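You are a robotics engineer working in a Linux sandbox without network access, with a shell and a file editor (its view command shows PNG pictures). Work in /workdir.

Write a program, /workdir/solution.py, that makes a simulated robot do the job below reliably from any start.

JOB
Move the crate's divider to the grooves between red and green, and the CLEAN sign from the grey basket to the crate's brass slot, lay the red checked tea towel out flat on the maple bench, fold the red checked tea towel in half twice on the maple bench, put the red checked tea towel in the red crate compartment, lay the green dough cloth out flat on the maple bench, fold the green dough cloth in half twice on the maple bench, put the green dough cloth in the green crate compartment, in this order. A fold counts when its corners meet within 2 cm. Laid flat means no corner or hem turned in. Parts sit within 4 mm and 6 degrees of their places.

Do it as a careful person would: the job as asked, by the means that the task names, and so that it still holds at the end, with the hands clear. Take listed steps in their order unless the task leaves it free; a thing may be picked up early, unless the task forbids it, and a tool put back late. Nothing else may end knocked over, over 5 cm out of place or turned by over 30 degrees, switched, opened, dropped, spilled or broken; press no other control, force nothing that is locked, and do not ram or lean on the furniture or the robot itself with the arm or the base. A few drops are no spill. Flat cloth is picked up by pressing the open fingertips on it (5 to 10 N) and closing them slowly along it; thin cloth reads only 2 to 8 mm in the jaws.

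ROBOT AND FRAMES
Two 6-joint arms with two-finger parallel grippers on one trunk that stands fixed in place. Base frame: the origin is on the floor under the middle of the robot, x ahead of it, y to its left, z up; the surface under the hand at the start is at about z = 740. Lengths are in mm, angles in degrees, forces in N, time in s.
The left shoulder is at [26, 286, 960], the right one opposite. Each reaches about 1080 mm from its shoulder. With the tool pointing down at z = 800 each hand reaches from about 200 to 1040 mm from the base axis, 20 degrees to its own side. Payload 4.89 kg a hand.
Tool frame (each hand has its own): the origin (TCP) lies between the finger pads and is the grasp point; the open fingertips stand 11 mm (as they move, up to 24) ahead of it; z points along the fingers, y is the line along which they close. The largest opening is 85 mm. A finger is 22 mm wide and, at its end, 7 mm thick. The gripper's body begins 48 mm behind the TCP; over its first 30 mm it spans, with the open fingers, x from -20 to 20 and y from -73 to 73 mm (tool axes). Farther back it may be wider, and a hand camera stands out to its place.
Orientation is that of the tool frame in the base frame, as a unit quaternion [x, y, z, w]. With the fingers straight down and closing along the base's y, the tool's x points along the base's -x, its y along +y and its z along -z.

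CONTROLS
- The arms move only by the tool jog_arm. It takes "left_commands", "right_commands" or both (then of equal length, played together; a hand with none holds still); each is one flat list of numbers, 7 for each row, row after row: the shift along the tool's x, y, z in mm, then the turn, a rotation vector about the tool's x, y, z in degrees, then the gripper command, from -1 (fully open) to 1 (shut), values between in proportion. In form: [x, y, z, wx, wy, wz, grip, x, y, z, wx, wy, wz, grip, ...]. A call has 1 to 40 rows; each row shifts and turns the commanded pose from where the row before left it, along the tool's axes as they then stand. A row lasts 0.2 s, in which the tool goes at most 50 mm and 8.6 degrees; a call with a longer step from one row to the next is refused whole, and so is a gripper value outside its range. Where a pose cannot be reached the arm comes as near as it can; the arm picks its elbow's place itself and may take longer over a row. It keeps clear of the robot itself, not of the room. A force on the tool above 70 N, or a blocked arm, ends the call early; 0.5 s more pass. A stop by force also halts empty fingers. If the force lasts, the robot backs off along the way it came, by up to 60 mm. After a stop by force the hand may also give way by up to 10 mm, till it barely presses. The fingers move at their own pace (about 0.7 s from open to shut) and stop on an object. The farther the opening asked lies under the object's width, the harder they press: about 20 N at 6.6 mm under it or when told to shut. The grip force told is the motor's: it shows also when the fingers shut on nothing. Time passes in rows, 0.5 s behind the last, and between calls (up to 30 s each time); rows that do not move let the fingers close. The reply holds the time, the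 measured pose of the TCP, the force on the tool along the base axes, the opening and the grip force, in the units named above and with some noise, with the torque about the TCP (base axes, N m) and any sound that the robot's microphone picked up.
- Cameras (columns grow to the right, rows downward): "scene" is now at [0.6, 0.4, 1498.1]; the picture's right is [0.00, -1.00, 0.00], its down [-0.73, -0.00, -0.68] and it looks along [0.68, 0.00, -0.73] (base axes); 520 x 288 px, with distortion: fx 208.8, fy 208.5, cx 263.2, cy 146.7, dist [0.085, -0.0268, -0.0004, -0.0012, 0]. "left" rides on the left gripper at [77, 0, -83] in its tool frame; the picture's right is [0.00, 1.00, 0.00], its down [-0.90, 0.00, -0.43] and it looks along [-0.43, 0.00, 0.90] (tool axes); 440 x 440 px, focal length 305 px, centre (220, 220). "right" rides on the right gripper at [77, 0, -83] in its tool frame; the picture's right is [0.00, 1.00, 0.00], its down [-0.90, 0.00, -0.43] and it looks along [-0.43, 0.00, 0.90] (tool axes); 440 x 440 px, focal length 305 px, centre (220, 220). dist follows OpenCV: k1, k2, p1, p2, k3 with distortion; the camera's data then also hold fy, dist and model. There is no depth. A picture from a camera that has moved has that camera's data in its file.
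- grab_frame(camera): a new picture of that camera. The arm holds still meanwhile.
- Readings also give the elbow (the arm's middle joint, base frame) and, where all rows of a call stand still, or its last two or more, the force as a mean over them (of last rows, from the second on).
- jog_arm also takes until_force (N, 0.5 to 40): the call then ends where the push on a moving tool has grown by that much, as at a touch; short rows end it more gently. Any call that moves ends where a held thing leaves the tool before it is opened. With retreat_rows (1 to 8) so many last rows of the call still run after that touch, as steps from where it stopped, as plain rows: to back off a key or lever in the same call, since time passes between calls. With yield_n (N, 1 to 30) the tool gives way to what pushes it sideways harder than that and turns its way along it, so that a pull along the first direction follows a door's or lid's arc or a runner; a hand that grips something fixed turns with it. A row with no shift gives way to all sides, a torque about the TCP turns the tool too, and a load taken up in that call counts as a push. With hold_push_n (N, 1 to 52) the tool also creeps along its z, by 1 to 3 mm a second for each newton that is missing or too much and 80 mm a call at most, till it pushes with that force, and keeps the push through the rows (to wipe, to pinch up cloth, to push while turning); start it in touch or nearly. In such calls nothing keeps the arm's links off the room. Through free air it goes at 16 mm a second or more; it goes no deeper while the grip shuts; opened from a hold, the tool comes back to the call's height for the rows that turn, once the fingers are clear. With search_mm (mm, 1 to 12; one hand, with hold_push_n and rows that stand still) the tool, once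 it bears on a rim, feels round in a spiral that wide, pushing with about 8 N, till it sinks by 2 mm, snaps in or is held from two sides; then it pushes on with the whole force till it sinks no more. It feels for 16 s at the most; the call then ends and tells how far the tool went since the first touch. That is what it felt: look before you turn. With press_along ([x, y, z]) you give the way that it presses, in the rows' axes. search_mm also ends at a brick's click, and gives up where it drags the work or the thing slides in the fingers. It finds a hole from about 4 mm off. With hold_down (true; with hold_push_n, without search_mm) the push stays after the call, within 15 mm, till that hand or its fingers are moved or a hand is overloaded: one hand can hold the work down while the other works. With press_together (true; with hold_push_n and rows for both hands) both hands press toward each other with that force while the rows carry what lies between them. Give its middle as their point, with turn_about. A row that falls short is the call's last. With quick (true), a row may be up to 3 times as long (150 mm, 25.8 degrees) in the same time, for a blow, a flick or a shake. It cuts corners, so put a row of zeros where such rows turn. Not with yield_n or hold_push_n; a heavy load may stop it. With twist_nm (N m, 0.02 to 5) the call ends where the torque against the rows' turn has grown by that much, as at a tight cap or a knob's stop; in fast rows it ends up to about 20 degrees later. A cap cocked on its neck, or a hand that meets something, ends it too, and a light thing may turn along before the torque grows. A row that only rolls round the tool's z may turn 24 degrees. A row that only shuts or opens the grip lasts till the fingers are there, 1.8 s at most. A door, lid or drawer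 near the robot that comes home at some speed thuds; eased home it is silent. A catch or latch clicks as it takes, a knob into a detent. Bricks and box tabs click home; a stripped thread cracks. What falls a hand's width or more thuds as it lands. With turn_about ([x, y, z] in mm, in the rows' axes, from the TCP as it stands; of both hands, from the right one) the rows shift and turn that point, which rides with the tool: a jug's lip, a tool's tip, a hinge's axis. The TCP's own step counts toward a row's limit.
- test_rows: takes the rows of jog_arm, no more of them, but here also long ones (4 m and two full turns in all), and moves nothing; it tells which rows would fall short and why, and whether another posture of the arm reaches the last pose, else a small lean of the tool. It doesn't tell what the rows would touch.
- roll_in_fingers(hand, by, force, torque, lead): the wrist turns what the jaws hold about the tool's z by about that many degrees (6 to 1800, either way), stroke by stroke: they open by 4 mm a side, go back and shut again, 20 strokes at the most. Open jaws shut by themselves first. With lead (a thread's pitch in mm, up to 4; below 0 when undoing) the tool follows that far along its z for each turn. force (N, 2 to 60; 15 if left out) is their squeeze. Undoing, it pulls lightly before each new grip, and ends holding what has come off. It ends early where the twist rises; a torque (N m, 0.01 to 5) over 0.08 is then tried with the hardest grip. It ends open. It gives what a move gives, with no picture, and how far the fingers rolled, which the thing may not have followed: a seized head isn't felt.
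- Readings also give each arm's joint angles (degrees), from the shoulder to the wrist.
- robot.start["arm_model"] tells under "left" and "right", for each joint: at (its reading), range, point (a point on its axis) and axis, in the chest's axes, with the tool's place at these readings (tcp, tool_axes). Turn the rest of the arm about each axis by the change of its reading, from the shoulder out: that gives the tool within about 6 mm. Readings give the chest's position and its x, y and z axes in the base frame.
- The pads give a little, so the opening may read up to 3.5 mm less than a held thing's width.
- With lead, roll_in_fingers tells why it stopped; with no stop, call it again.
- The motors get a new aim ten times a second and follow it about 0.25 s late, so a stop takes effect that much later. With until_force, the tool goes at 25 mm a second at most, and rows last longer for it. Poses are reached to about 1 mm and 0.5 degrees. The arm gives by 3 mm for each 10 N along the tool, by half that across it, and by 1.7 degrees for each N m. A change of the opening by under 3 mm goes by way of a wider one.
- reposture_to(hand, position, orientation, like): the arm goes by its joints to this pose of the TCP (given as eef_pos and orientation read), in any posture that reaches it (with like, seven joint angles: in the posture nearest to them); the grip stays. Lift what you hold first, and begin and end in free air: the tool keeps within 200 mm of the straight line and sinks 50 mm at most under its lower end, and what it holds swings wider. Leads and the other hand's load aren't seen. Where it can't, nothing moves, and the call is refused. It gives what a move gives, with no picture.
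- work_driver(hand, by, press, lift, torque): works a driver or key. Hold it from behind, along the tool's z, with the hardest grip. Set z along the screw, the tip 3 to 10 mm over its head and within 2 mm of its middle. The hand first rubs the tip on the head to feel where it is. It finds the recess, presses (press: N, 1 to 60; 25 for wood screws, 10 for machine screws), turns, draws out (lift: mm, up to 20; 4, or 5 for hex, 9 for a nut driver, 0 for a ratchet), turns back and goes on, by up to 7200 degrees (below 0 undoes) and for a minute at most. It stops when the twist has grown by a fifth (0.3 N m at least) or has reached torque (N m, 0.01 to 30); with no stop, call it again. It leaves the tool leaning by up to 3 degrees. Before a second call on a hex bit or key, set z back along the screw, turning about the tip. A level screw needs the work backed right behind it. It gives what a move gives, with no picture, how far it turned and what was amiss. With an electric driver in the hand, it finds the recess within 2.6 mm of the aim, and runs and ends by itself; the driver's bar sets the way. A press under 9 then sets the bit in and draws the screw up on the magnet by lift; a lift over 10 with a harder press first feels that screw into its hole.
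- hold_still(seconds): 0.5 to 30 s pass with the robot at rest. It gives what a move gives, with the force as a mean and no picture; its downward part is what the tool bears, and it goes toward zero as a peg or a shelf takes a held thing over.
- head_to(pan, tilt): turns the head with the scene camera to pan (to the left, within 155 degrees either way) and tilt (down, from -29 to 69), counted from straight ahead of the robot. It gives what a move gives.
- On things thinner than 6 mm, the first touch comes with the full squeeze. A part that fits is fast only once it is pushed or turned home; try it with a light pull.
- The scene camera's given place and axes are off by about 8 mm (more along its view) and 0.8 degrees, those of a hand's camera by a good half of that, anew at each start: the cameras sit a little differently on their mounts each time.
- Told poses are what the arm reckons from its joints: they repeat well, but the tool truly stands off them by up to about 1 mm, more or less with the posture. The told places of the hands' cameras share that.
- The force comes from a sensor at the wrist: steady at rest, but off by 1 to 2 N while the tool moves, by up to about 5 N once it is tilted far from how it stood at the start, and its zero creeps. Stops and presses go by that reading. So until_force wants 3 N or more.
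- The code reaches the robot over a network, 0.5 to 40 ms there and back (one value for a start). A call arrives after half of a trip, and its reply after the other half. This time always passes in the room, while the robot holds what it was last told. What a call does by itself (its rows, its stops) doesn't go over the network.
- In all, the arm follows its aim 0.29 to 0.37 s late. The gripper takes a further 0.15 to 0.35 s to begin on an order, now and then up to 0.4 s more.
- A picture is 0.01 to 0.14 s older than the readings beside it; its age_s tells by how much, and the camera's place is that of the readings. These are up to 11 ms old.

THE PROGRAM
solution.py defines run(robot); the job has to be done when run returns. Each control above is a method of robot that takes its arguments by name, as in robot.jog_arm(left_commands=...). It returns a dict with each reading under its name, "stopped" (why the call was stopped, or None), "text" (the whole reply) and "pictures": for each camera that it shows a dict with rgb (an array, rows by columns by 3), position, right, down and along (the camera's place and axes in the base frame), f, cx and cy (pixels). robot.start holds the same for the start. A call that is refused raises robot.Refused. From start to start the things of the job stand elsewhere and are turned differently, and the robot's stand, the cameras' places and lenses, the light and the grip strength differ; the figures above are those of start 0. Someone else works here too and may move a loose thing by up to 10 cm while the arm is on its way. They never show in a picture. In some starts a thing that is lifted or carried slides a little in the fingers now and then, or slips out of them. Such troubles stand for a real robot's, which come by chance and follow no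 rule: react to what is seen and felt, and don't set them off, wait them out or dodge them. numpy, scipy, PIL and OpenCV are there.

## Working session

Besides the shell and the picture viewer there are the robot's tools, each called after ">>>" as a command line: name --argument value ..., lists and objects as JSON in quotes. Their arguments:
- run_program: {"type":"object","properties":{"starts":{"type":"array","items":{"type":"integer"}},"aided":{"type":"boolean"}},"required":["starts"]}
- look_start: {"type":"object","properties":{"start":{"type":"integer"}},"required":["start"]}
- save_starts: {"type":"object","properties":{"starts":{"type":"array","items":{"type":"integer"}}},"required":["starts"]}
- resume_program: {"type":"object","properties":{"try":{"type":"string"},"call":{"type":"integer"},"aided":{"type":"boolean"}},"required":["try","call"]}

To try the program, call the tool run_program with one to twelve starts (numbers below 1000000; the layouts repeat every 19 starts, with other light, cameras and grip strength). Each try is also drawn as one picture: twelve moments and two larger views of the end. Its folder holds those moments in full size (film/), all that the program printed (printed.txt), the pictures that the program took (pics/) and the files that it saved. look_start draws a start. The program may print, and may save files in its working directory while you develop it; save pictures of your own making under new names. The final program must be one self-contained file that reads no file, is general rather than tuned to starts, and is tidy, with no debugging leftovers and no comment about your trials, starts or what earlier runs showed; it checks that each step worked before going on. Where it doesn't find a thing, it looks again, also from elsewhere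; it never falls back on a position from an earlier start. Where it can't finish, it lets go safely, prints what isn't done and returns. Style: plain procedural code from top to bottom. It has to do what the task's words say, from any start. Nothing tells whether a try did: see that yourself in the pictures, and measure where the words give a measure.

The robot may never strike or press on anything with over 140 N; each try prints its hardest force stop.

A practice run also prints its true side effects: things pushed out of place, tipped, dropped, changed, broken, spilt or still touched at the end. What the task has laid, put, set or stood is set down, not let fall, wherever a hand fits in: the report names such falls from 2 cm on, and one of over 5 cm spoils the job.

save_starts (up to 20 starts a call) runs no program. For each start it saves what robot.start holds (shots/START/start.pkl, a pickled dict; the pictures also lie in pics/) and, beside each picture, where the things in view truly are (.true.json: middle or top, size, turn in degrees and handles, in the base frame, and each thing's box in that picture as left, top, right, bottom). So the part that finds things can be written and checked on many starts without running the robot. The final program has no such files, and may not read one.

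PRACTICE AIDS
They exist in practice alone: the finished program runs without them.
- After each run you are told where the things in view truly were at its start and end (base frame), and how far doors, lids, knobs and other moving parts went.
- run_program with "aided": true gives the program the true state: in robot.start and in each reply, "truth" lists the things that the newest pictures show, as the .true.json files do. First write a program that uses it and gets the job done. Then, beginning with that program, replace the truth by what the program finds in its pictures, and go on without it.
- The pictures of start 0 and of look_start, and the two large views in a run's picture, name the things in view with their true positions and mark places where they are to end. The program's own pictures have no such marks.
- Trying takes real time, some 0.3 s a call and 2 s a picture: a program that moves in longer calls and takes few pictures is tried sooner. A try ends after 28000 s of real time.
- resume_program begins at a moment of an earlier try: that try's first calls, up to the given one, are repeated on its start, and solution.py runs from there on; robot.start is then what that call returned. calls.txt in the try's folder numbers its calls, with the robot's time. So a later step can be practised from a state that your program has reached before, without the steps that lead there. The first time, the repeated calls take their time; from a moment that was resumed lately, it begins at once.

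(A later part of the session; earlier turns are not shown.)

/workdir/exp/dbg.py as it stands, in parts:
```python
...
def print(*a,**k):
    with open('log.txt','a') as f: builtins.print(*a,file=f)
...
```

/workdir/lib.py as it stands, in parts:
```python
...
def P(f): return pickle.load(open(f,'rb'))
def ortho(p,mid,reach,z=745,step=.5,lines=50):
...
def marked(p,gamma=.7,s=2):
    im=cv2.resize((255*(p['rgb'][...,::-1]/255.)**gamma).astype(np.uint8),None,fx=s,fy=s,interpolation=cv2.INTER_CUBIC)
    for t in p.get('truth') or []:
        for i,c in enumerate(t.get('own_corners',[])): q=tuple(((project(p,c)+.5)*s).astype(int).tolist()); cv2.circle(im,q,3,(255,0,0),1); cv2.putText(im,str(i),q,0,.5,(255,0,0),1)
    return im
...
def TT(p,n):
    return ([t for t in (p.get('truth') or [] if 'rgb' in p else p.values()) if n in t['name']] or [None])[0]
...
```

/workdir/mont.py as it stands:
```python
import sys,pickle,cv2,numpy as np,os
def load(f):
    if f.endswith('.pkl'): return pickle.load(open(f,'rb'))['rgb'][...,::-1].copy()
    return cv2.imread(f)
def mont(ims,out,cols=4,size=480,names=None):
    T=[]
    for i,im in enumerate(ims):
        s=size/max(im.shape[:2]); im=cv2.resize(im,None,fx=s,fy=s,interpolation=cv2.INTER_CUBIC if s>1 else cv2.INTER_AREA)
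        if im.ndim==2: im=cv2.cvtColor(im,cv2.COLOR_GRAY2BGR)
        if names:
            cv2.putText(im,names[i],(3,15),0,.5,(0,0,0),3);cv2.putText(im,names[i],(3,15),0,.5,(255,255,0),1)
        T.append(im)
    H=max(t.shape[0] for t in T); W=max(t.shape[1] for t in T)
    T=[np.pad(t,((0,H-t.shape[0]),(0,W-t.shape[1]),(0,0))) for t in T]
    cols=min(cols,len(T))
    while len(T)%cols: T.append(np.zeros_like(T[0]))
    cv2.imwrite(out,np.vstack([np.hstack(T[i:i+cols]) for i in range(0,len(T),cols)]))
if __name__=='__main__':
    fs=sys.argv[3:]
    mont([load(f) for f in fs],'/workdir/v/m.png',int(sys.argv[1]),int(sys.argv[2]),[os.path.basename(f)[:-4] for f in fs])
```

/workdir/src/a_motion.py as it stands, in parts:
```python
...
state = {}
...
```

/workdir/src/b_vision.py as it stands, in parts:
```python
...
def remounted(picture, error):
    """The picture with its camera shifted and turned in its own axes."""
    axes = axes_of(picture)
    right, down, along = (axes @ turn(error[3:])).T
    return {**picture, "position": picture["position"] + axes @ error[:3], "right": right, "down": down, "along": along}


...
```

```bash
cd /workdir && cat src/d_fallen.py src/d_plates.py; cat exp/e30.py
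```

```text
# ---------------------------------------------------------------- recovering a plate that has slipped
# The place of a standing plate points the way it faces, that of a lying one to its top.

def paleness(picture, table):
    rgb = sample(picture, table)
    return np.uint8(np.clip(2.0 * rgb[..., 2] - 0.8 * rgb.max(axis=-1), 0, 255))


def lettering(picture, table):
    red = sample(picture, table)[..., 0]
    return 1 - (red + 20.0) / (cv2.morphologyEx(red, cv2.MORPH_CLOSE, np.ones((21, 21))) + 20.0)


def brownness(picture, table):
    red = hue(cv2.GaussianBlur(sample(picture, table), (0, 0), 1.5), REDNESS)
    free = ~behind(picture, table, "basket") & (table[..., :2] > state["bench"] + 10).all(axis=-1)
    return np.uint8(np.interp(red, (-0.02, 0.06, 0.11, 0.2), (0, 240, 240, 0)) * free)


SIGN = {"half": np.array([35.0, 30.0]), "body": 70, "fill": 1.0, "edges": 60,
        "shade": paleness, "mark": lettering, "marked": (15, 0)}
DIVIDER = {"half": np.array([33.0, 118.0]), "body": 45, "fill": 0.78, "edges": 68,
           "shade": brownness, "mark": brownness, "marked": (-23, 75)}
FINE = 0.75


def patches(image, table, least, most):
    """Middle, heading across, sides and area of each bright patch of an image, at any level, with an area in a range."""
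    for level in range(20, 240, 4):
        for cells in cv2.findContours(np.uint8(image > level), cv2.RETR_LIST, cv2.CHAIN_APPROX_SIMPLE)[0]:
            if least < cv2.contourArea(cells) * FINE ** 2 < most and 30 < cells.min() and cells.max() < len(image) - 30:
                outline = table[cells[:, 0, 1], cells[:, 0, 0], :2].astype(np.float32)
                middle, sides, angle = cv2.minAreaRect(outline)
                if np.median(image[cv2.fillPoly(np.zeros_like(image), [cells], 1) > 0]) > level + 8:
                    yield at(middle, angle + 90 * (sides[0] > sides[1])), np.sort(sides), area(outline)


def lying_in(picture, plate, middle):
    """Place at which a plate lies flat, or None. The lettering, or the divider's wide foot, tells the way round."""
    def marking(place):
        band = world(place, np.add(plate["marked"], list(itertools.product(range(-4, 5), range(-19, 20)))))
        return mark[tuple(np.int32((band - table[0, 0, :2]) / FINE).T)].mean()

    table, size = grid(middle, 270, FLOOR, FINE), np.sort(2 * plate["half"])
    shade, mark = plate["shade"](picture, table), plate["mark"](picture, table)
    face = cv2.morphologyEx(cv2.medianBlur(shade, 5), cv2.MORPH_OPEN, np.ones((5, 5)))
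    options = [(0.3, None)]
    for place, sides, extent in patches(face, table, *size.prod() * plate["fill"] * np.array([0.66, 1.3])):
        blank, marked = sorted((place + (0, 0, spin + 90 * (plate is SIGN)) for spin in (0, 180)), key=marking)
        if marking(marked) > 0.01 + 1.3 * marking(blank):
            options.append((abs(extent / sides.prod() - plate["fill"]) + np.abs(sides / size - 1).sum() / 3, marked))
    return min(options, key=lambda option: option[0])[1]


def standing_in(picture, plate, middle):
    """Place at which a plate stands outside the middle grooves, showing there at each of its heights, or None."""
    tables = [grid(middle, 270, BENCH + part * plate["body"], FINE) for part in (0.96, 0.6, 0.35)]
    shades = [cv2.medianBlur(plate["shade"](picture, table), 3) for table in tables]
    options, length = [(0.4, None)], 2 * plate["half"][1]
    for place, sides, extent in patches(np.min(shades, axis=0), tables[0], 2 * length, 20 * length):
        top = shades[0][tuple(np.int32((place[:2] - tables[0][0, 0, :2]) / FINE))]
        if (top > 1.2 * np.percentile(shades[0], 80) and (place[:2] > state["bench"]).all()
                and not within(local(state["crate"], place[:2]), (STRIP, CRATE_SIDE))):
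            options.append((plate["fill"] - extent / sides.prod() + 2 * abs(sides[1] / length - 1), place))
    return min(options, key=lambda option: option[0])[1]


def find_plate(plate, middles):
    """Look round about some places for a plate, and again from close by. Gives its place and whether it stands."""
    for middle in middles:
        picture = look("right", at(middle, BENCH), 430)
        for finder in (lying_in, standing_in):
            rough = finder(picture, plate, middle)
            if rough is not None:
                place = finder(look("right", at(world(rough, (30, 0)), BENCH), 250 + plate["half"][1], 20), plate, rough)
                if place is not None and gap(place[:2], rough[:2]) < 20:
                    return place, finder is standing_in
    return None, False


def ground_at(point):
    """Height of what a thing may rest on at a point."""
    if within(local(state["basket"], point[:2]), BASKET_HALF):
        return FLOOR + 25
    return FLOOR if within(local(state["crate"], point[:2]) + (12, 0), (188, CRATE_SIDE)) else BENCH


def room_at(point):
    """Distance of a point from the nearest wall of the basket or of a compartment."""
    crate = np.abs(np.abs(local(state["crate"], point)) - (92, 0)) - (92, CRATE_SIDE)
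    return min(abs(crate.max()), abs((np.abs(local(state["basket"], point)) - BASKET_HALF).max()))


def free_spot():
    """A place on the bare bench beside the crate, pointing away from the right arm."""
    spot = np.array([max(state["bench"][0] + 120, 520), state["crate"][1] + 275])
    return at(spot, bearing("right", spot))


def upright(xy, z, yaws):
    """Of some headings for the right hand's camera, that with which the arm stands best at a place."""
    return max(yaws, key=lambda yaw: spare("right", at(xy, z), tool(yaw)) - abs(wrap(yaw)) / 100)


def draw_clear(place):
    """Slide a lying plate away from the walls under the fingertips."""
    path = [place[:2]]
    for _ in range(6):
        path.append(max((path[-1] + 10 * way(angle) for angle in range(0, 360, 15)), key=room_at))
    settle_on({"right": (path[0], tool(upright(place, FLOOR, heading(path[3] - path[0]) + np.array([0, 180]))))}, 0, CRATE_RIM)
    press("right", 5)
    move({"right": [(at(point, pose("right")[0][2]), None, None) for point in path]}, speed=30, hold_push_n=5)


def take_by_edges(point, facing, width):
    """Shut the fingers on two edges of a lying plate that are so far apart. Tells whether it is held."""
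    settle_on({"right": (point, facing)}, width + 16, ground_at(point) + 5)
    press("right", 7)
    gather(["right"], width - 14, 7, 3)
    return abs(opening("right") - width) < 8


def shift_plate(plate, place, goal):
    """Carry a lying plate to a place on the bench."""
    spin, width = np.clip(wrap(goal[2] - place[2]), -150, 150), 2 * plate["half"].min()
    yaw = max(place[2] + 90 * (plate is DIVIDER) + np.array([0, 180]), key=lambda yaw: min(
        spare("right", at(place, FLOOR), tool(yaw)), spare("right", at(goal, FLOOR), tool(yaw + spin))))
    if take_by_edges(place[:2], tool(yaw), width):
        rise("right", BASKET_RIM + 45)
        travel({"right": (at(goal, BENCH + 40), tool(yaw + spin))}, height=BASKET_RIM + 45)
        lower("right", BENCH + tips_ahead(width), 4)
    set_jaws({"right": width + 16}, rest=0)


def raise_plate(plate, place):
    """Take a lying plate near its top and turn it up onto its bottom edge. Tells whether it was held until it stood."""
    half, width = plate["half"][0], plate["edges"]
    if take_by_edges(world(place, (half - 11, 0)), tool(place[2], -50), width):
        (position, facing), quarter = pose("right"), leaning(90, place[2])
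        position = at(place, BENCH) + quarter @ (position - at(world(place, (-half, 0)), BENCH + 2.5))
        travel({"right": (position + UP * 6, quarter @ facing)}, height=BENCH + 115, rest=1)
        move({"right": [(position - UP * 6, None, None)]}, speed=5, until_force=4)
    held = abs(opening("right") - width) < 8
    set_jaws({"right": width + 16}, 4, 0)
    return held


def recover(plate, middles):
    """Look for a plate and stand it on the bench if it lies flat. Gives the place where it stands, or None."""
    goal, likely = free_spot(), []
    for _ in range(7):
        place, stands = find_plate(plate, likely + middles)
        if place is None or stands:
            return place
        likely = [place, goal]
        if room_at(place[:2]) < 65 and (plate is SIGN or abs(local(state["crate"], place[:2])[0]) > 90):
            draw_clear(place)
        elif gap(place[:2], goal[:2]) > 40 or abs(wrap(place[2] - goal[2])) > 35:
            shift_plate(plate, place, goal)
            likely.reverse()
        elif raise_plate(plate, place):
            return place
    return None


# ---------------------------------------------------------------- moving the divider

def hover(u, flip, z):
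    """Hold the right hand over the crate and find the crate from there."""
    for _ in range(3):
        crate = state["crate"]
        travel({"right": (at(world(crate, (u, 0)), z), tool(crate[2] + flip))}, rest=3)
        place, _, share = fit([photo("right")], crate, crate_edges)
        if share > 0.25:
            state["crate"] = place
            return
        travel({"right": viewpoint("right", at(crate, 765), 520)}, rest=2)
        picture = photo("right")
        place = crate_in(picture, crate, 150)
        if place is not None:
            state["crate"] = fit([picture], place, crate_edges)[0]
    raise RuntimeError("the crate cannot be found")


def is_seated(top):
    """Let go of an upright plate and press on it lightly. Tells whether its top is where it should be."""
    set_jaws({"right": 22}, rest=0)
    rise("right", top + TIPS + 40)
    set_jaws({"right": 0}, rest=0)
    z = lower("right", top + TIPS - 6, 5) - TIPS
    rise("right")
    return abs(z - top) < 3


def ease_divider_in(flip, grip):
    """Work the held divider into the grooves, first one lower corner and then the other. Tells whether it went down."""
    crate = state["crate"]

    def held(u, v, z, tilt, yaw):
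        twist = turn(UP * yaw) @ turn(at(way(crate[2]) * -tilt, 0))
        corner = at(world(crate, (u, DIVIDER_HALF + v)), CRATE_RIM + z)
        return corner + twist @ at(way(crate[2] - 90) * DIVIDER_HALF, grip - FLOOR), twist @ tool(crate[2] + flip), None

    sway = [1, -1] * 3 + [0]
    first = [held(5 * side, -2.5, z, 4.5, 0) for side, z in zip(sway, np.linspace(-2, -10, 7))]
    shove = [held(u, v, -11, 4.5, 0) for u, v in ((2, 1), (-2, 4), (0, 6.5), (0, 5.5))]
    second = [held(0, 5.5, -11, tilt, yaw * side)
              for side, tilt, yaw in zip(sway, np.linspace(2.2, -0.8, 7), np.linspace(1.3, 3, 7))] + [held(0, 5.5, -15, 0, 0)]
    move({"right": [held(0, -2.5, 12, 4.5, 0)]}, speed=100)
    stopped = move({"right": first + shove + second}, speed=20, until_force=10)
    return not stopped and lower("right", grip - 3, 12) < grip + 8


def regrip_divider(flip, grip):
    """Stand the held divider aslant in the crate, turn it loosely until the walls centre it, and take it anew."""
    yaw = state["crate"][2] + flip
    travel({"right": (at(world(state["crate"], (-90, 0)), grip + 35), tool(yaw + 25))}, height=grip + 90)
    if opening("right") > 2:
        lower("right", grip - 6, 10)
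        set_jaws({"right": 9.5}, rest=0)
        lower("right", grip)
        move({"right": [(None, tool(yaw + slant), None) for slant in (20, 15, 10, 5, 0, -5, 2, 0)]})
        set_jaws({"right": 0}, rest=0)


def grooves(u):
    return at(world(state["crate"], (u, 0)), state["crate"][2])


def move_divider():
    slide("crate", state["aside"]["crate"])
    grip = DIVIDER_TOP - 12
    for _ in range(6):
        in_end_grooves = not shows_red_end(find("crate"), state["crate"])
        state["divider"] = END_GROOVES if in_end_grooves else None
        place = grooves(END_GROOVES) if in_end_grooves else recover(DIVIDER, [grooves(-60), grooves(60), free_spot()])
        place = grooves(0) if place is None else place
        flip = upright(state["crate"], grip, state["crate"][2] + np.array([90, -90])) - state["crate"][2]
        yaw = min(place[2] + np.array([90, -90]), key=lambda yaw: abs(wrap(yaw - state["crate"][2] - flip)))
        if take("right", at(place, grip + ground_at(place) - FLOOR), tool(yaw), 22, 42):
            move({"right": [(at(pose("right")[0], grip + 55), None, None)]}, speed=60)
            state["divider"] = None
            for attempt in range(4):
                if attempt or not in_end_grooves:
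                    regrip_divider(flip, grip)
                hover(0, flip, grip + 125)
                if opening("right") < 2 or ease_divider_in(flip, grip):
                    break
            if is_seated(DIVIDER_TOP):
                state["divider"] = 0
                return
    raise RuntimeError("the divider does not go into the grooves")


# ---------------------------------------------------------------- moving the sign

SIGN_GRIP = SIGN_TOP + 6


def sign_top_in(picture, place, top):
    """Middle of the sign's top edge near a place, or None."""
    table = np.array([[at(world(place, (u, v)), top) for v in np.arange(-45, 45.1, 0.25)] for u in np.arange(-8, 8.1, 0.25)])
    pale = sample(picture, table).min(axis=-1).astype(np.float32)
    stencil = np.pad(np.ones((17, 241), np.float32), ((10, 10), (24, 24)))
    score = cv2.matchTemplate(pale, stencil, cv2.TM_CCOEFF_NORMED)
    row, column = np.unravel_index(score.argmax(), score.shape)
    return table[row + 18, column + 144, :2] if score.max() > 0.5 else None


def take_sign(place, ground):
    """Look at the standing sign from above and take it. Tells whether it is held."""
    facing, grip = tool(place[2] - 90), SIGN_GRIP + ground - FLOOR
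    travel({"left": (at((640, 450), 1280), tool()), "right": (at(world(place, (0, -25)), grip + 85), facing)}, OPEN, rest=2)
    spot = sign_top_in(photo("right"), place, SIGN_TOP + ground - FLOOR)
    return spot is not None and take("right", at(spot, grip), facing, 24, 25)


def retake_sign():
    """Take the sign from wherever it has got to. Tells whether it is held."""
    place = recover(SIGN, [free_spot(), grooves(SLOT - 40), pocket() + (30, -70, 0), free_spot() + (250, 0, 0),
                           grooves(-100), state["basket"]])
    if place is not None:
        place[2] = upright(place, SIGN_GRIP, place[2] + np.array([90, -90])) + 90
        if take_sign(place, ground_at(place)):
            return True
    find("crate")
    find("basket")
    travel({"left": parked("left")})
    return take_sign(pocket(), FLOOR) or take_sign(grooves(SLOT), FLOOR)


def pocket():
    return at(world(state["basket"], (POCKET, 0)), state["basket"][2])


def carry_sign():
    """Lift the sign and carry it to the slot, keeping over the bare bench. Tells whether it got there."""
    move({"right": [(pose("right")[0] + UP * 55, None, None)]}, speed=60)
    basket, crate = state["basket"], state["crate"]
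    route = [(world(basket, (POCKET + 5, 190)), basket[2]), (world(crate, (SLOT + 10, 0)) + (0, 200), crate[2])]
    for point, yaw in route[int(pose("right")[0][1] < basket[1] - 100):]:
        travel({"right": (at(point, CLEAR), tool(yaw - 90))})
        if opening("right") < 1:
            return False
    hover(SLOT, -90, SIGN_GRIP + 120)
    return True


def feel_sign_in():
    """Set the held sign down into the brass slot, trying places round about where it meets the rim."""
    crate = state["crate"]
    offsets = sorted(itertools.product((0, 1.4, -1.4, 2.8), (0, 2, -2, 4, -4)), key=lambda o: np.hypot(1.8 * o[0], o[1]))
    for offset in offsets[:13]:
        move({"right": [(at(pose("right")[0], SIGN_GRIP + 56), None, None),
                        (at(world(crate, np.add((SLOT, 0), offset)), SIGN_GRIP + 56), tool(crate[2] - 90), None)]}, 100, rest=1)
        if opening("right") < 1:
            break
        if lower("right", SIGN_GRIP - 2, 7) < SIGN_GRIP + 22:
            return True
    return False


def stand_sign():
    """Stand the held sign squarely on the bench, so that it can be taken anew."""
    place = free_spot()
    travel({"right": (at(place, SIGN_GRIP + 20), tool(place[2] - 90))}, height=SIGN_GRIP + 80)
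    lower("right", SIGN_GRIP - 10, 8)
    for width in (7.5, 24):
        set_jaws({"right": width}, rest=0)


def move_sign():
    goal = state["aside"]["basket"].copy()
    goal[0] = max(goal[0], state["bench"][0] + 270)
    while spare("right", at(world(goal, (POCKET, -40)), SIGN_GRIP + 110), tool(90)) < 10 and goal[1] > 0:
        goal[1] -= 20
    slide("basket", goal)
    for attempt in range(6):
        if (retake_sign() if attempt else take_sign(pocket(), FLOOR)) and carry_sign():
            if not feel_sign_in() and opening("right") > 1:
                stand_sign()
            elif is_seated(SIGN_TOP):
                return
    raise RuntimeError("the sign does not go into the slot")
@guarded
def run(robot):
    robot=dwake(robot); D['verbose']=False
    rng=np.random.default_rng(seed()); D['it']='divider'
    def log(*names):
        for n in names:
            def g(*a,n=n,f=globals()[n]):
                r=f(*a)
                if n!='find_plate': snap('right')
                t=T(D['it'])
                print('== %s #%d'%(n,D['calls']),(r[0] is not None and r[0].round().tolist(),r[1]) if n=='find_plate' else r,'o',opening('right'),v3(t['centre']),t.get('yaw'),t.get('tilt'))
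                if n=='find_plate' and r[0] is None:
                    D['miss']=D.get('miss',0)+1
                    if D['miss']>2: D['miss']=0; raise RuntimeError('lost')
                return r
            globals()[n]=g
    log('ease_divider_in','feel_sign_in','is_seated','take_by_edges','find_plate','raise_plate','draw_clear','take_sign')
    survey(); plan_room()
    drops=[['flatred','flatgreen','stand','wall'][seed()%4]]
    h=hover
    def hv(u,flip,z):
        if drops and D['it']=='divider':
            kind=drops.pop(0); k=state['crate']; print('== DROP',kind)
            u0,lean={'flatred':(-90,rng.choice([-25,25])),'flatgreen':(80,rng.choice([-25,25])),'stand':(rng.choice([-120,-40,25]),0),'wall':(-135,25)}[kind]
            travel({'right':(at(world(k,(u0,0)),830),leaning(lean,k[2])@tool(k[2]+flip+rng.choice([-12,12])))})
            set_jaws({'right':50})
        h(u,flip,z)
    globals()['hover']=hv
    try: move_divider()
    except RuntimeError as e: print('## ',e); return
    D['it']='sign'; D['miss']=0
    drops+=['bench',['crate','basket','slot','stand'][seed()//4%4]]
    c=carry_sign; fs=feel_sign_in
    def g():
        if not drops: globals()['feel_sign_in']=fs; return c()
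        kind=drops.pop(0); print('== DROP',kind)
        if kind=='stand': globals()['feel_sign_in']=lambda:False; return c()
        rise('right',880); b,k=state['basket'],state['crate']
        a,e=world(b,(POCKET+5,150)),world(k,(SLOT+10,0))+(0,160)
        p={'bench':a+(e-a)*rng.random(),'crate':world(k,(SLOT-rng.uniform(55,70),rng.uniform(-80,80))),'basket':world(b,(POCKET-rng.uniform(25,50),rng.uniform(0,40))),'slot':world(k,(SLOT+5,rng.uniform(-70,70)))}[kind]
        travel({'right':(at(p,885),leaning(20*(kind=='crate'),k[2])@tool(rng.uniform(-90,90) if kind=='bench' else 90+rng.uniform(-5,5)))})
        move({'right':[(at(p+(0,-1),885),None,30),(at(p+(0,-(60 if kind=='bench' else 5)),885),None,30)]},100)
        return False
    globals()['carry_sign']=g
    try: move_sign(); print('== DONE')
    except RuntimeError as e: print('## ',e)
```

```bash
cd /workdir && cat src/c_find.py; cat lib.py; ls runs | sed 's/_.*//' | uniq -c | tail -22 | tr '\n' ';'; ls -d runs/052_* runs/053_* | tr '\n' ' '
```

```text
# ---------------------------------------------------------------- finding the bench, the crate and the basket
# A place is (x, y, heading). The crate's lies between the middle grooves and points to the green end;
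# the basket's lies in its middle and points to the sign's pocket.

FLOOR, CRATE_RIM, BASKET_RIM = 746.0, 790.0, 795.0
RED, GREEN = -1, 1
CRATE_ENDS = {RED: 200.0, GREEN: 176.0}
CRATE_SIDE = 122.0
CRATE_WALL = 7.0
BASKET_HALF = np.array([192.3, 117.5])
STRIP, END_GROOVES = 10.0, -174.0
SLOT, POCKET = 188.5, 199.2
DIVIDER_HALF, DIVIDER_TOP, SIGN_TOP = 120.5, 812.0, 816.0
GREENNESS, REDNESS, WARMTH = np.array([-1, 1, 0]), np.array([1, -2, 1]), np.array([1, 0, -1])


def hue(rgb, kind):
    """How strongly each pixel has a kind of colour, whatever its brightness."""
    return (rgb @ kind.astype(np.float32)) / (rgb.sum(axis=-1, dtype=np.float32) + 30)


def is_green(rgb):
    return (hue(rgb, GREENNESS) > 0.035) & (rgb[..., 1] > 1.08 * rgb[..., 2])


def is_red(rgb):
    return (hue(rgb, REDNESS) > 0.16) & (rgb[..., 2] > 0.4 * rgb[..., 1])


def is_wood(rgb):
    """Where wood shows, or glare on it."""
    plain = (hue(rgb, GREENNESS) < -0.02) & (hue(rgb, REDNESS) < 0.06) & (rgb[..., 0] > 50)
    usual = np.median(hue(rgb, WARMTH)[plain] if plain.any() else 1)
    return plain & (hue(rgb, WARMTH) > 0.55 * usual) | (rgb[..., :2].min(axis=-1) > 215) & (rgb[..., 0] > 243)


def within(points, half):
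    return (np.abs(points) < half).all(axis=-1)


def search(picture, middle, reach, z, angles, layers, stencils):
    """Place at which stencils best match layers of the picture seen from above, and the share that matches."""
    table = grid(middle, reach + 270, z, 6)
    seen = [layer.astype(np.float32) for layer in layers(sample(picture, table))]
    best = (-np.inf, None)
    for angle in angles:
        shapes = [shape.astype(np.float32) for shape in
                  stencils(local(np.array([0, 0, angle]), grid((0, 0), 270, z, 6)[..., :2]))]
        score = sum(cv2.matchTemplate(layer, shape, cv2.TM_CCORR) for layer, shape in zip(seen, shapes))
        row, column = np.unravel_index(score.argmax(), score.shape)
        share = score.max() / sum(shape.clip(0).sum() for shape in shapes)
        if share > best[0]:
            best = (share, at(table[row + 45, column + 45], angle))
    return best[1], best[0]


def crate_stencils(points):
    inside = np.array([CRATE_ENDS[GREEN], CRATE_SIDE])
    return [2.0 * (within(points, inside) & (side * points[..., 0] > 0)) - within(points, inside + 35)
            for side in (GREEN, RED)]


def basket_stencils(points):
    return [1.0 * within(points, BASKET_HALF + 22) - 2.0 * within(points, BASKET_HALF) + 0.9 * within(points, BASKET_HALF - 25)]


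def crate_edges(eye):
    """Rows (u, v, z, outward u, outward v, colour) on the outlines of the painted floors, as seen from a place."""
    width = CRATE_SIDE
    rows = []
    for side, length in CRATE_ENDS.items():
        for v in np.arange(-108, 109, 6):
            if state["divider"] is None or side * state["divider"] < 50:
                rows.append((side * length, v, FLOOR if side * eye[0] < length else CRATE_RIM, side, 0, side))
            if state["divider"] == END_GROOVES or side * eye[0] > 25:
                rows.append((side * STRIP, v, FLOOR, -side, 0, side))
        for u, wall in itertools.product(np.arange(24, 150, 5), (1, -1)):
            rows.append((side * u, wall * width, FLOOR if wall * eye[1] < width else CRATE_RIM, 0, wall, side))
    return np.array([row for row in rows if row[5] == GREEN or not state["filled"]], float)


def basket_edges(eye):
    """Rows like those of the crate, on the outline of the basket's rim against the bench."""
    length, width = BASKET_HALF
    rows = []
    for side in (1, -1):
        if side * eye[1] < width + 20:
            rows += [(u, side * width, BASKET_RIM, 0, side, 0) for u in np.arange(-160, 161, 8)]
        if side * eye[0] < length + 20:
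            rows += [(side * length, v, BASKET_RIM, side, 0, 0) for v in np.arange(-88, 89, 4) if side < 0 or abs(v) > 44]
    return np.array(rows, float)


def trace(picture, place, edges, span):
    """Those edges that show within a span of where a place puts them, and their pixels."""
    steps = np.linspace(-span - 4, span + 4, 81)
    lines = world(place, edges[:, None, :2] + edges[:, None, 3:5] * steps[:, None])
    lines = np.dstack([lines, np.repeat(edges[:, 2:3], len(steps), axis=1)])
    rgb = sample(picture, lines, picture["rgb"].astype(np.float32))
    colour = edges[:, 5:]
    light = rgb.sum(axis=-1).mean(axis=1, keepdims=True) + 30
    value = np.select([colour > 0, colour < 0], [rgb @ GREENNESS / light, rgb @ REDNESS / light], -hue(rgb, WARMTH))
    pitch = steps[1] - steps[0]
    fall = -ndimage.gaussian_filter1d(value, 1.5 / pitch, order=1, mode="nearest") / pitch
    peak = fall[:, 1:-1].argmax(axis=1) + 1
    before, top, after = (fall[np.arange(len(edges)), peak + k] for k in (-1, 0, 1))
    offset = steps[peak] + pitch * np.clip((after - before) / (4 * top - 2 * before - 2 * after + 1e-9), -1, 1)
    good = (top > 0.012) & (np.abs(offset) < span) & (rgb.max(axis=-1).min(axis=1) > 5)
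    found = np.column_stack([world(place, edges[:, :2] + edges[:, 3:5] * offset[:, None]), edges[:, 2]])
    return edges[good], project(picture, found[good])


def fit(pictures, place, outline, remount=False):
    """Refine a place, and on request the mounting of the camera, so that an outline matches the pictures."""
    def misses(values, traces):
        error = values[3:] if remount else np.zeros(6)
        parts = [error / [15, 15, 15, 1.5, 1.5, 1.5] * span / 3, (values[:3] - place) / 200]
        for picture, (edges, pixels) in zip(pictures, traces):
            if len(edges):
                points = local(values[:3], on_level(remounted(picture, error), pixels, edges[:, 2:3]))
                parts.append(((points - edges[:, :2]) * edges[:, 3:5]).sum(axis=1))
        return np.concatenate(parts)

    values = np.concatenate([place, np.zeros(6 * remount)])
    for span in (24, 14, 6, 3):
        seen = [remounted(picture, values[3:]) if remount else picture for picture in pictures]
        models = [outline(local(values[:3], picture["position"][:2])) for picture in seen]
        traces = [trace(picture, values[:3], edges, span) for picture, edges in zip(seen, models)]
        values = optimize.least_squares(misses, values, args=(traces,), loss="cauchy", f_scale=span / 5).x
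    shown = sum(within(project(picture, np.column_stack([world(values[:3], edges[:, :2]), edges[:, 2]])) - 220, 215).sum()
                for picture, edges in zip(seen, models))
    share = (np.abs(misses(values, traces)[9:]) < 2.5).sum() / max(shown, 80)
    return values[:3], values[3:], share


def crate_in(picture, middle, reach):
    """Rough place of the crate in a picture, or None."""
    place, share = search(picture, middle, reach, FLOOR + 8, range(0, 360, 5),
                          lambda rgb: (is_green(rgb), is_red(rgb)), crate_stencils)
    return place if share > 0.3 else None


def basket_in(picture, middle, reach):
    """Rough place of the basket in a picture, or None."""
    place, share = search(picture, middle, reach, BASKET_RIM - 10, range(90, 270, 4),
                          lambda rgb: (is_wood(rgb),), basket_stencils)
    return place if share > 0.15 else None


def bench_in(picture, crate):
    """x of the bench's near edge and y of its right edge, or None."""
    table = grid((750, -100), 900, BENCH, 5)
    rgb = sample(picture, table)
    usual = np.median(rgb[130:170, 170:230], axis=(0, 1))
    wood = is_wood(rgb) & (rgb[..., 0] > 0.62 * usual[0]) & (hue(rgb, WARMTH) > 0.75 * hue(usual, WARMTH))
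    wood |= within(local(crate, table[..., :2]), (215, 140))
    stencil = np.full((56, 136), -2.0, np.float32)
    stencil[16:, 16:] = 1
    score = cv2.matchTemplate(wood.astype(np.float32), stencil, cv2.TM_CCORR)[:140, :150]
    row, column = np.unravel_index(score.argmax(), score.shape)
    return table[row + 16, column + 16, :2] if score.max() > 0.25 * (stencil > 0).sum() else None


def near_edge_in(picture, middle):
    """x of the bench's near edge round about a place, or None."""
    table = grid(middle, 45, BENCH, 0.5)
    light = ndimage.gaussian_filter1d(np.median(sample(picture, table)[..., 0], axis=1), 3, order=1)
    return table[light.argmax(), 0, 0] if light.max() > 3 else None


def shows_red_end(picture, crate):
    """Whether the red floor shows behind the end grooves, so that the divider cannot stand in them."""
    band = [[at(world(crate, (END_GROOVES - u, v)), FLOOR) for v in range(-90, 91, 10)] for u in (8, 14)]
    return (hue(sample(picture, np.array(band)), REDNESS) > 0.18).mean() > 0.4


THINGS = {"crate": ("right", crate_in, crate_edges), "basket": ("left", basket_in, basket_edges)}


def overview():
    """Rough places of the bench's corner, the crate and the basket, from the head's camera."""
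    for pan, aside in ((None, 400), (0, 330), (-20, 450), (20, 450)):
        travel({hand: (at((600, side * aside), 1200), tool()) for hand, side in zip(HANDS, (1, -1))}, OPEN, rest=1)
        if pan is not None:
            state["robot"].head_to(pan=pan, tilt=48)
        picture = photo("scene")
        found = {"crate": crate_in(picture, (750, -100), 500), "basket": basket_in(picture, (650, 330), 330)}
        found["bench"] = None if found["crate"] is None else bench_in(picture, found["crate"])
        if all(place is not None for place in found.values()):
            return found
    raise RuntimeError("the " + " and the ".join(name for name in found if found[name] is None) + " cannot be seen")


def survey():
    """Find the bench, the crate and the basket, and learn from them how the hands' cameras sit."""
    for extra in (0, 60, 120):
        rough = overview()
        state["divider"] = END_GROOVES
        pictures = {name: [] for name in THINGS}
        for yaw, distance, aside in ((-70, 510, 0), (0, 340, 100), (0, 340, -100), (70, 450, 0)):
            travel({hand: viewpoint(hand, at(rough[name][:2] + (aside, 0), 765), distance + extra, yaw)
                    for name, (hand, _, _) in THINGS.items()}, rest=2)
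            for name, (hand, _, _) in THINGS.items():
                state["mounts"][hand] = np.zeros(6)
                pictures[name].append(photo(hand))
        shares = []
        for name, (hand, finder, outline) in THINGS.items():
            place = finder(pictures[name][0], rough[name], 130)
            state[name], state["mounts"][hand], share = fit(
                pictures[name], rough[name] if place is None else place, outline, remount=True)
            shares.append(share)
        if min(shares) > 0.8:
            state["bench"] = rough["bench"] + (state["crate"] - rough["crate"])[:2]
            state["homes"] = {name: state[name] for name in THINGS}
            return
    raise RuntimeError("the crate and the basket cannot be measured")


def find(name):
    """Look for the crate or the basket from above and note its place. Gives the picture."""
    hand, finder, outline = THINGS[name]
    middle = state[name]
    for yaw, distance in ((0, 440), (50, 520), (-50, 500), (0, 480)):
        picture = look(hand, at(middle, 765), distance, yaw)
        place = finder(picture, middle, 150)
        if place is not None:
            place, _, share = fit([picture], place, outline)
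            if share > 0.4 and gap(place[:2], middle[:2]) < 60:
                state[name] = place
                return picture
        middle = overview()[name] if place is None else place
    raise RuntimeError(f"the {name} cannot be found")
import glob,pickle,sys,json,os
for f in sorted(glob.glob('/workdir/src/*.py')): exec(compile(open(f).read(),f,'exec'))
from mont import mont
np.set_printoptions(precision=1,suppress=True,linewidth=200)
def P(f): return pickle.load(open(f,'rb'))
def ortho(p,mid,reach,z=745,step=.5,lines=50):
    G=grid(mid,reach,z,step); im=sample(p,G)[::-1,::-1,::-1].copy()
    def px(q): return (int((mid[1]+reach-q[1])/step),int((mid[0]+reach-q[0])/step))
    if lines:
      for v in range(-1000,1300,lines):
        if abs(v-mid[0])<reach: y=px((v,0))[1]; cv2.line(im,(0,y),(9999,y),(255,255,0),1); cv2.putText(im,str(v),(2,y-2),0,.45,(0,0,0),1)
        if abs(v-mid[1])<reach: x=px((0,v))[0]; cv2.line(im,(x,0),(x,9999),(255,255,0),1); cv2.putText(im,str(v),(x+2,32),0,.45,(0,0,0),1)
    for t in p.get('truth') or []:
        for i,c in enumerate(t.get('own_corners',[])): cv2.circle(im,px(c),4,(255,0,0),2); cv2.putText(im,str(i),px(c),0,.6,(255,0,0),2)
    return im,px
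def marked(p,gamma=.7,s=2):
    im=cv2.resize((255*(p['rgb'][...,::-1]/255.)**gamma).astype(np.uint8),None,fx=s,fy=s,interpolation=cv2.INTER_CUBIC)
    for t in p.get('truth') or []:
        for i,c in enumerate(t.get('own_corners',[])): q=tuple(((project(p,c)+.5)*s).astype(int).tolist()); cv2.circle(im,q,3,(255,0,0),1); cv2.putText(im,str(i),q,0,.5,(255,0,0),1)
    return im
def layout(s):
    d={}
    for f in glob.glob('/workdir/shots/%d/pics/*.true.json'%(s%19)):
        for t in json.load(open(f))['things']: d[t['name']]=t
    return d
def TT(p,n):
    return ([t for t in (p.get('truth') or [] if 'rgb' in p else p.values()) if n in t['name']] or [None])[0]
def TP(p,n):
    t=TT(p,n); q=np.array([*t['centre'][:2],t['yaw']-90.]); return at(world(q,({'l':6.5,'b':-6.2}.get(n[0],0),0)),q[2])
def dirs(run): return sorted(glob.glob('/workdir/runs/%03d_*'%run),key=num)
def num(d): return int(d.split('start')[1].split('/')[0])
def U(run,s,n):
    f=glob.glob('/workdir/runs/%03d_start%d/pics/%03d_*.png'%(run,s,n))[0]; p=json.load(open(f[:-3]+'json')); p['rgb']=cv2.imread(f)[...,::-1].copy(); p['position']=np.array(p['position'])
    t=TT(layout(s),'bench'); m=t.get('centre') or t['top']; sz=sorted(t['size'][:2])
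    state.update(bench=np.array([m[0]-sz[0]/2,m[1]-sz[1]/2]),crate=np.array([600,-900,0.]),basket=np.array([600,900,0.]),cloth=on_level(p,[(220,165)],740)[0]-(55,0)); return p
      1 040;      1 041;      1 042;      1 043;      1 044;      6 045;      1 046;      1 047;      1 048;      1 049;      8 050;     10 051;      8 052;      8 053;     12 054;     12 055;     12 056;     12 057;      1 058;     12 059;     12 061;     12 062;runs/052_start64 runs/052_start67 runs/052_start68 runs/052_start70 runs/052_start71 runs/052_start72 runs/052_start73 runs/052_start74 runs/053_start77 runs/053_start78 runs/053_start79 runs/053_start80 runs/053_start81 runs/053_start82 runs/053_start83 runs/053_start84 
```

```bash
cd /workdir && for d in runs/053_*; do echo "--- ${d##*start}"; grep -h '^==\|^##' $d/log.txt | cut -c1-130 | head -12; done; ls runs/051_start50/ | head -50; grep -h -v '^  #' runs/051_start50/log.txt | cut -c1-200 | head
```

```text
--- 77
== DROP stand
== ease_divider_in #50 False o 50.7 (707,-345,779) -96.0 1
== is_seated #64 False o 0.0 (707,-345,779) -96.0 0
##  the divider does not go into the grooves
--- 78
== DROP flatred
== ease_divider_in #36 True o 50.4 (745,-446,779) -103.0 0
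== is_seated #42 False o 0.0 (745,-446,779) -103.0 0
== find_plate #52 (False, False) o 85.2 (745,-446,779) -103.0 0
== find_plate #67 (False, False) o 85.2 (745,-446,779) -103.0 0
== find_plate #82 (False, False) o 85.2 (745,-446,779) -103.0 0
##  lost
--- 79
== DROP stand
== ease_divider_in #36 True o 50.4 (474,-439,779) 77.0 0
== is_seated #42 False o 0.0 (474,-439,779) 77.0 0
== find_plate #50 (False, False) o 85.2 (474,-439,779) 77.0 0
== find_plate #63 (False, False) o 85.2 (474,-439,779) 77.0 0
== find_plate #76 (False, False) o 85.2 (474,-439,779) 77.0 0
##  lost
--- 80
== DROP wall
== ease_divider_in #36 True o 50.8 (734,-359,779) -100.0 0
== is_seated #42 False o 0.0 (734,-359,779) -100.0 0
== find_plate #50 (False, False) o 85.2 (734,-359,779) -100.0 0
== find_plate #65 (False, False) o 85.2 (734,-359,779) -100.0 0
== find_plate #80 (False, False) o 85.2 (734,-359,779) -100.0 0
##  lost
--- 81
== DROP flatred
== ease_divider_in #36 True o 50.4 (511,-396,749) 105.0 90
== is_seated #42 False o 0.0 (511,-396,749) 105.0 90
== find_plate #48 ([507.0, -397.0, 15.0], False) o 85.1 (511,-396,749) 105.0 90
== take_by_edges #54 True o 66.4 (507,-396,749) 106.0 90
== find_plate #62 ([517.0, -122.0, 33.0], False) o 84.8 (519,-118,743) 124.0 90
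== take_by_edges #66 False o 53.5 (500,-134,743) 123.0 90
== raise_plate #68 False o 84.8 (500,-134,743) 123.0 90
== find_plate #78 (False, False) o 84.8 (500,-134,743) 123.0 90
== find_plate #91 (False, False) o 85.1 (500,-134,743) 123.0 90
== find_plate #104 (False, False) o 85.1 (500,-134,743) 123.0 90
##  lost
--- 82
== DROP flatred
== ease_divider_in #36 True o 50.8 (493,-441,749) 76.0 90
== is_seated #42 False o 0.0 (493,-441,749) 76.0 90
== find_plate #48 ([494.0, -441.0, 346.0], False) o 84.9 (493,-441,749) 76.0 90
== take_by_edges #53 True o 66.0 (494,-441,749) 75.0 90
== find_plate #67 (False, False) o 82.8 (519,-166,743) 119.0 90
== find_plate #80 (False, False) o 85.1 (519,-166,743) 119.0 90
== find_plate #93 (False, False) o 85.1 (519,-166,743) 119.0 90
##  lost
--- 83
== DROP flatred
== ease_divider_in #36 True o 50.4 (602,-400,760) 101.0 71
== is_seated #42 False o 0.0 (602,-400,760) 101.0 71
== find_plate #48 ([602.0, -400.0, 191.0], False) o 85.1 (602,-400,760) 101.0 71
== take_by_edges #52 True o 66.0 (603,-400,756) 101.0 91
== find_plate #66 (False, False) o 85.1 (556,-121,743) -49.0 90
== find_plate #79 (False, False) o 85.1 (556,-121,743) -49.0 90
== find_plate #92 (False, False) o 85.1 (556,-121,743) -49.0 90
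##  lost
--- 84
== DROP flatgreen
== ease_divider_in #36 True o 50.6 (687,-438,759) 100.0 74
== is_seated #42 False o 0.0 (687,-438,759) 100.0 74
== find_plate #48 ([687.0, -438.0, 10.0], False) o 84.8 (687,-438,759) 100.0 74
== take_by_edges #53 True o 65.9 (688,-438,756) 100.0 91
== find_plate #69 ([515.0, -170.0, 28.0], False) o 85.1 (519,-165,743) 119.0 90
== take_by_edges #73 False o 55.0 (498,-179,743) 116.0 90
== raise_plate #75 False o 83.8 (498,-180,743) 115.0 90
== find_plate #85 (False, False) o 83.8 (498,-180,743) 115.0 90
== find_plate #98 (False, False) o 85.1 (498,-180,743) 115.0 90
== find_plate #111 (False, False) o 85.1 (498,-180,743) 115.0 90
##  lost
calls.txt
film
film.png
log.txt
p002_scene.pkl
p004_right.pkl
p005_left.pkl
p007_right.pkl
p008_left.pkl
p010_right.pkl
p011_left.pkl
p013_right.pkl
p014_left.pkl
p021_right.pkl
p028_left.pkl
p030_right.pkl
p036_right.pkl
p047_right.pkl
p054_right.pkl
p060_right.pkl
p070_right.pkl
p076_right.pkl
p086_right.pkl
p097_right.pkl
p104_right.pkl
p110_right.pkl
pics
printed.txt
solution.py
> take #17 t=21 (right [ 530.4 -234.8 796. ] arr 26 24) -> True
> take #24 t=35 (left [540.1 272.2 801. ] arr 26 24) -> True
> take #33 t=50 (right [ 409.9 -443.5 800. ] arr 22 42) -> True
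> ease_divider_in #39 t=65 (-90.00 800.00) -> False
> height_of #52 t=89 ([ 586.4 -441.7 925.1] -89.45 812.00) -> 836.80
> take #57 t=100 (right [ 585.3 -435. 800. ] arr 22 42) -> True
> ease_divider_in #63 t=116 (-90.00 800.00) -> True
> height_of #68 t=122 ([ 586.2 -433.2 800.4] -89.53 812.00) -> 820.50
> take #73 t=133 (right [ 585.5 -435.3 800. ] arr 22 42) -> True
> ease_divider_in #79 t=147 (-90.00 800.00) -> False
```

```bash
cd /workdir && ls runs/053_start81/*.pkl | tr '\n' ' ' | sed 's/runs.053_start81.//g'; cat > /tmp/a.py <<'E'
exec(open('lib.py').read())
ims=[]
for s,ns in ((81,(61,62,66,68)),(84,(68,69,73,75))):
  for n in ns:
    f=glob.glob('runs/053_start%d/p%03d_right.pkl'%(s,n))
    if not f: continue
    p=P(f[0]); state.update(p['state']); t=TT(p,'divider')
    if n in(62,69): print(t); ims.append(ortho(remounted(p,state['mounts']['right']),np.array(t['centre'][:2]),140,746,0.5,0)[0])
    elif n not in (61,68) or s==81 and n==68: ims.append(marked(p))
mont(ims,'v/m.png',3,560)
E
python3 /tmp/a.py
```

```text
p002_scene.pkl p004_right.pkl p005_left.pkl p007_right.pkl p008_left.pkl p010_right.pkl p011_left.pkl p013_right.pkl p014_left.pkl p021_right.pkl p023_right.pkl p031_right.pkl p036_right.pkl p042_right.pkl p044_right.pkl p046_right.pkl p048_right.pkl p054_right.pkl p060_right.pkl p062_right.pkl p066_right.pkl p068_right.pkl p070_right.pkl p072_right.pkl p074_right.pkl p076_right.pkl p078_right.pkl p085_right.pkl p087_right.pkl p089_right.pkl p091_right.pkl p098_right.pkl p100_right.pkl p102_right.pkl p104_right.pkl {'name': 'crate divider', 'centre': [519.0, -118.0, 743.0], 'size': [241.0, 6.0, 66.0], 'yaw': 124.0, 'tilt': 90, 'foot_top_z': [740.0, 746.0]}
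{'name': 'crate divider', 'centre': [519.0, -165.0, 743.0], 'size': [241.0, 6.0, 66.0], 'yaw': 119.0, 'tilt': 90, 'foot_top_z': [740.0, 746.0]}
```

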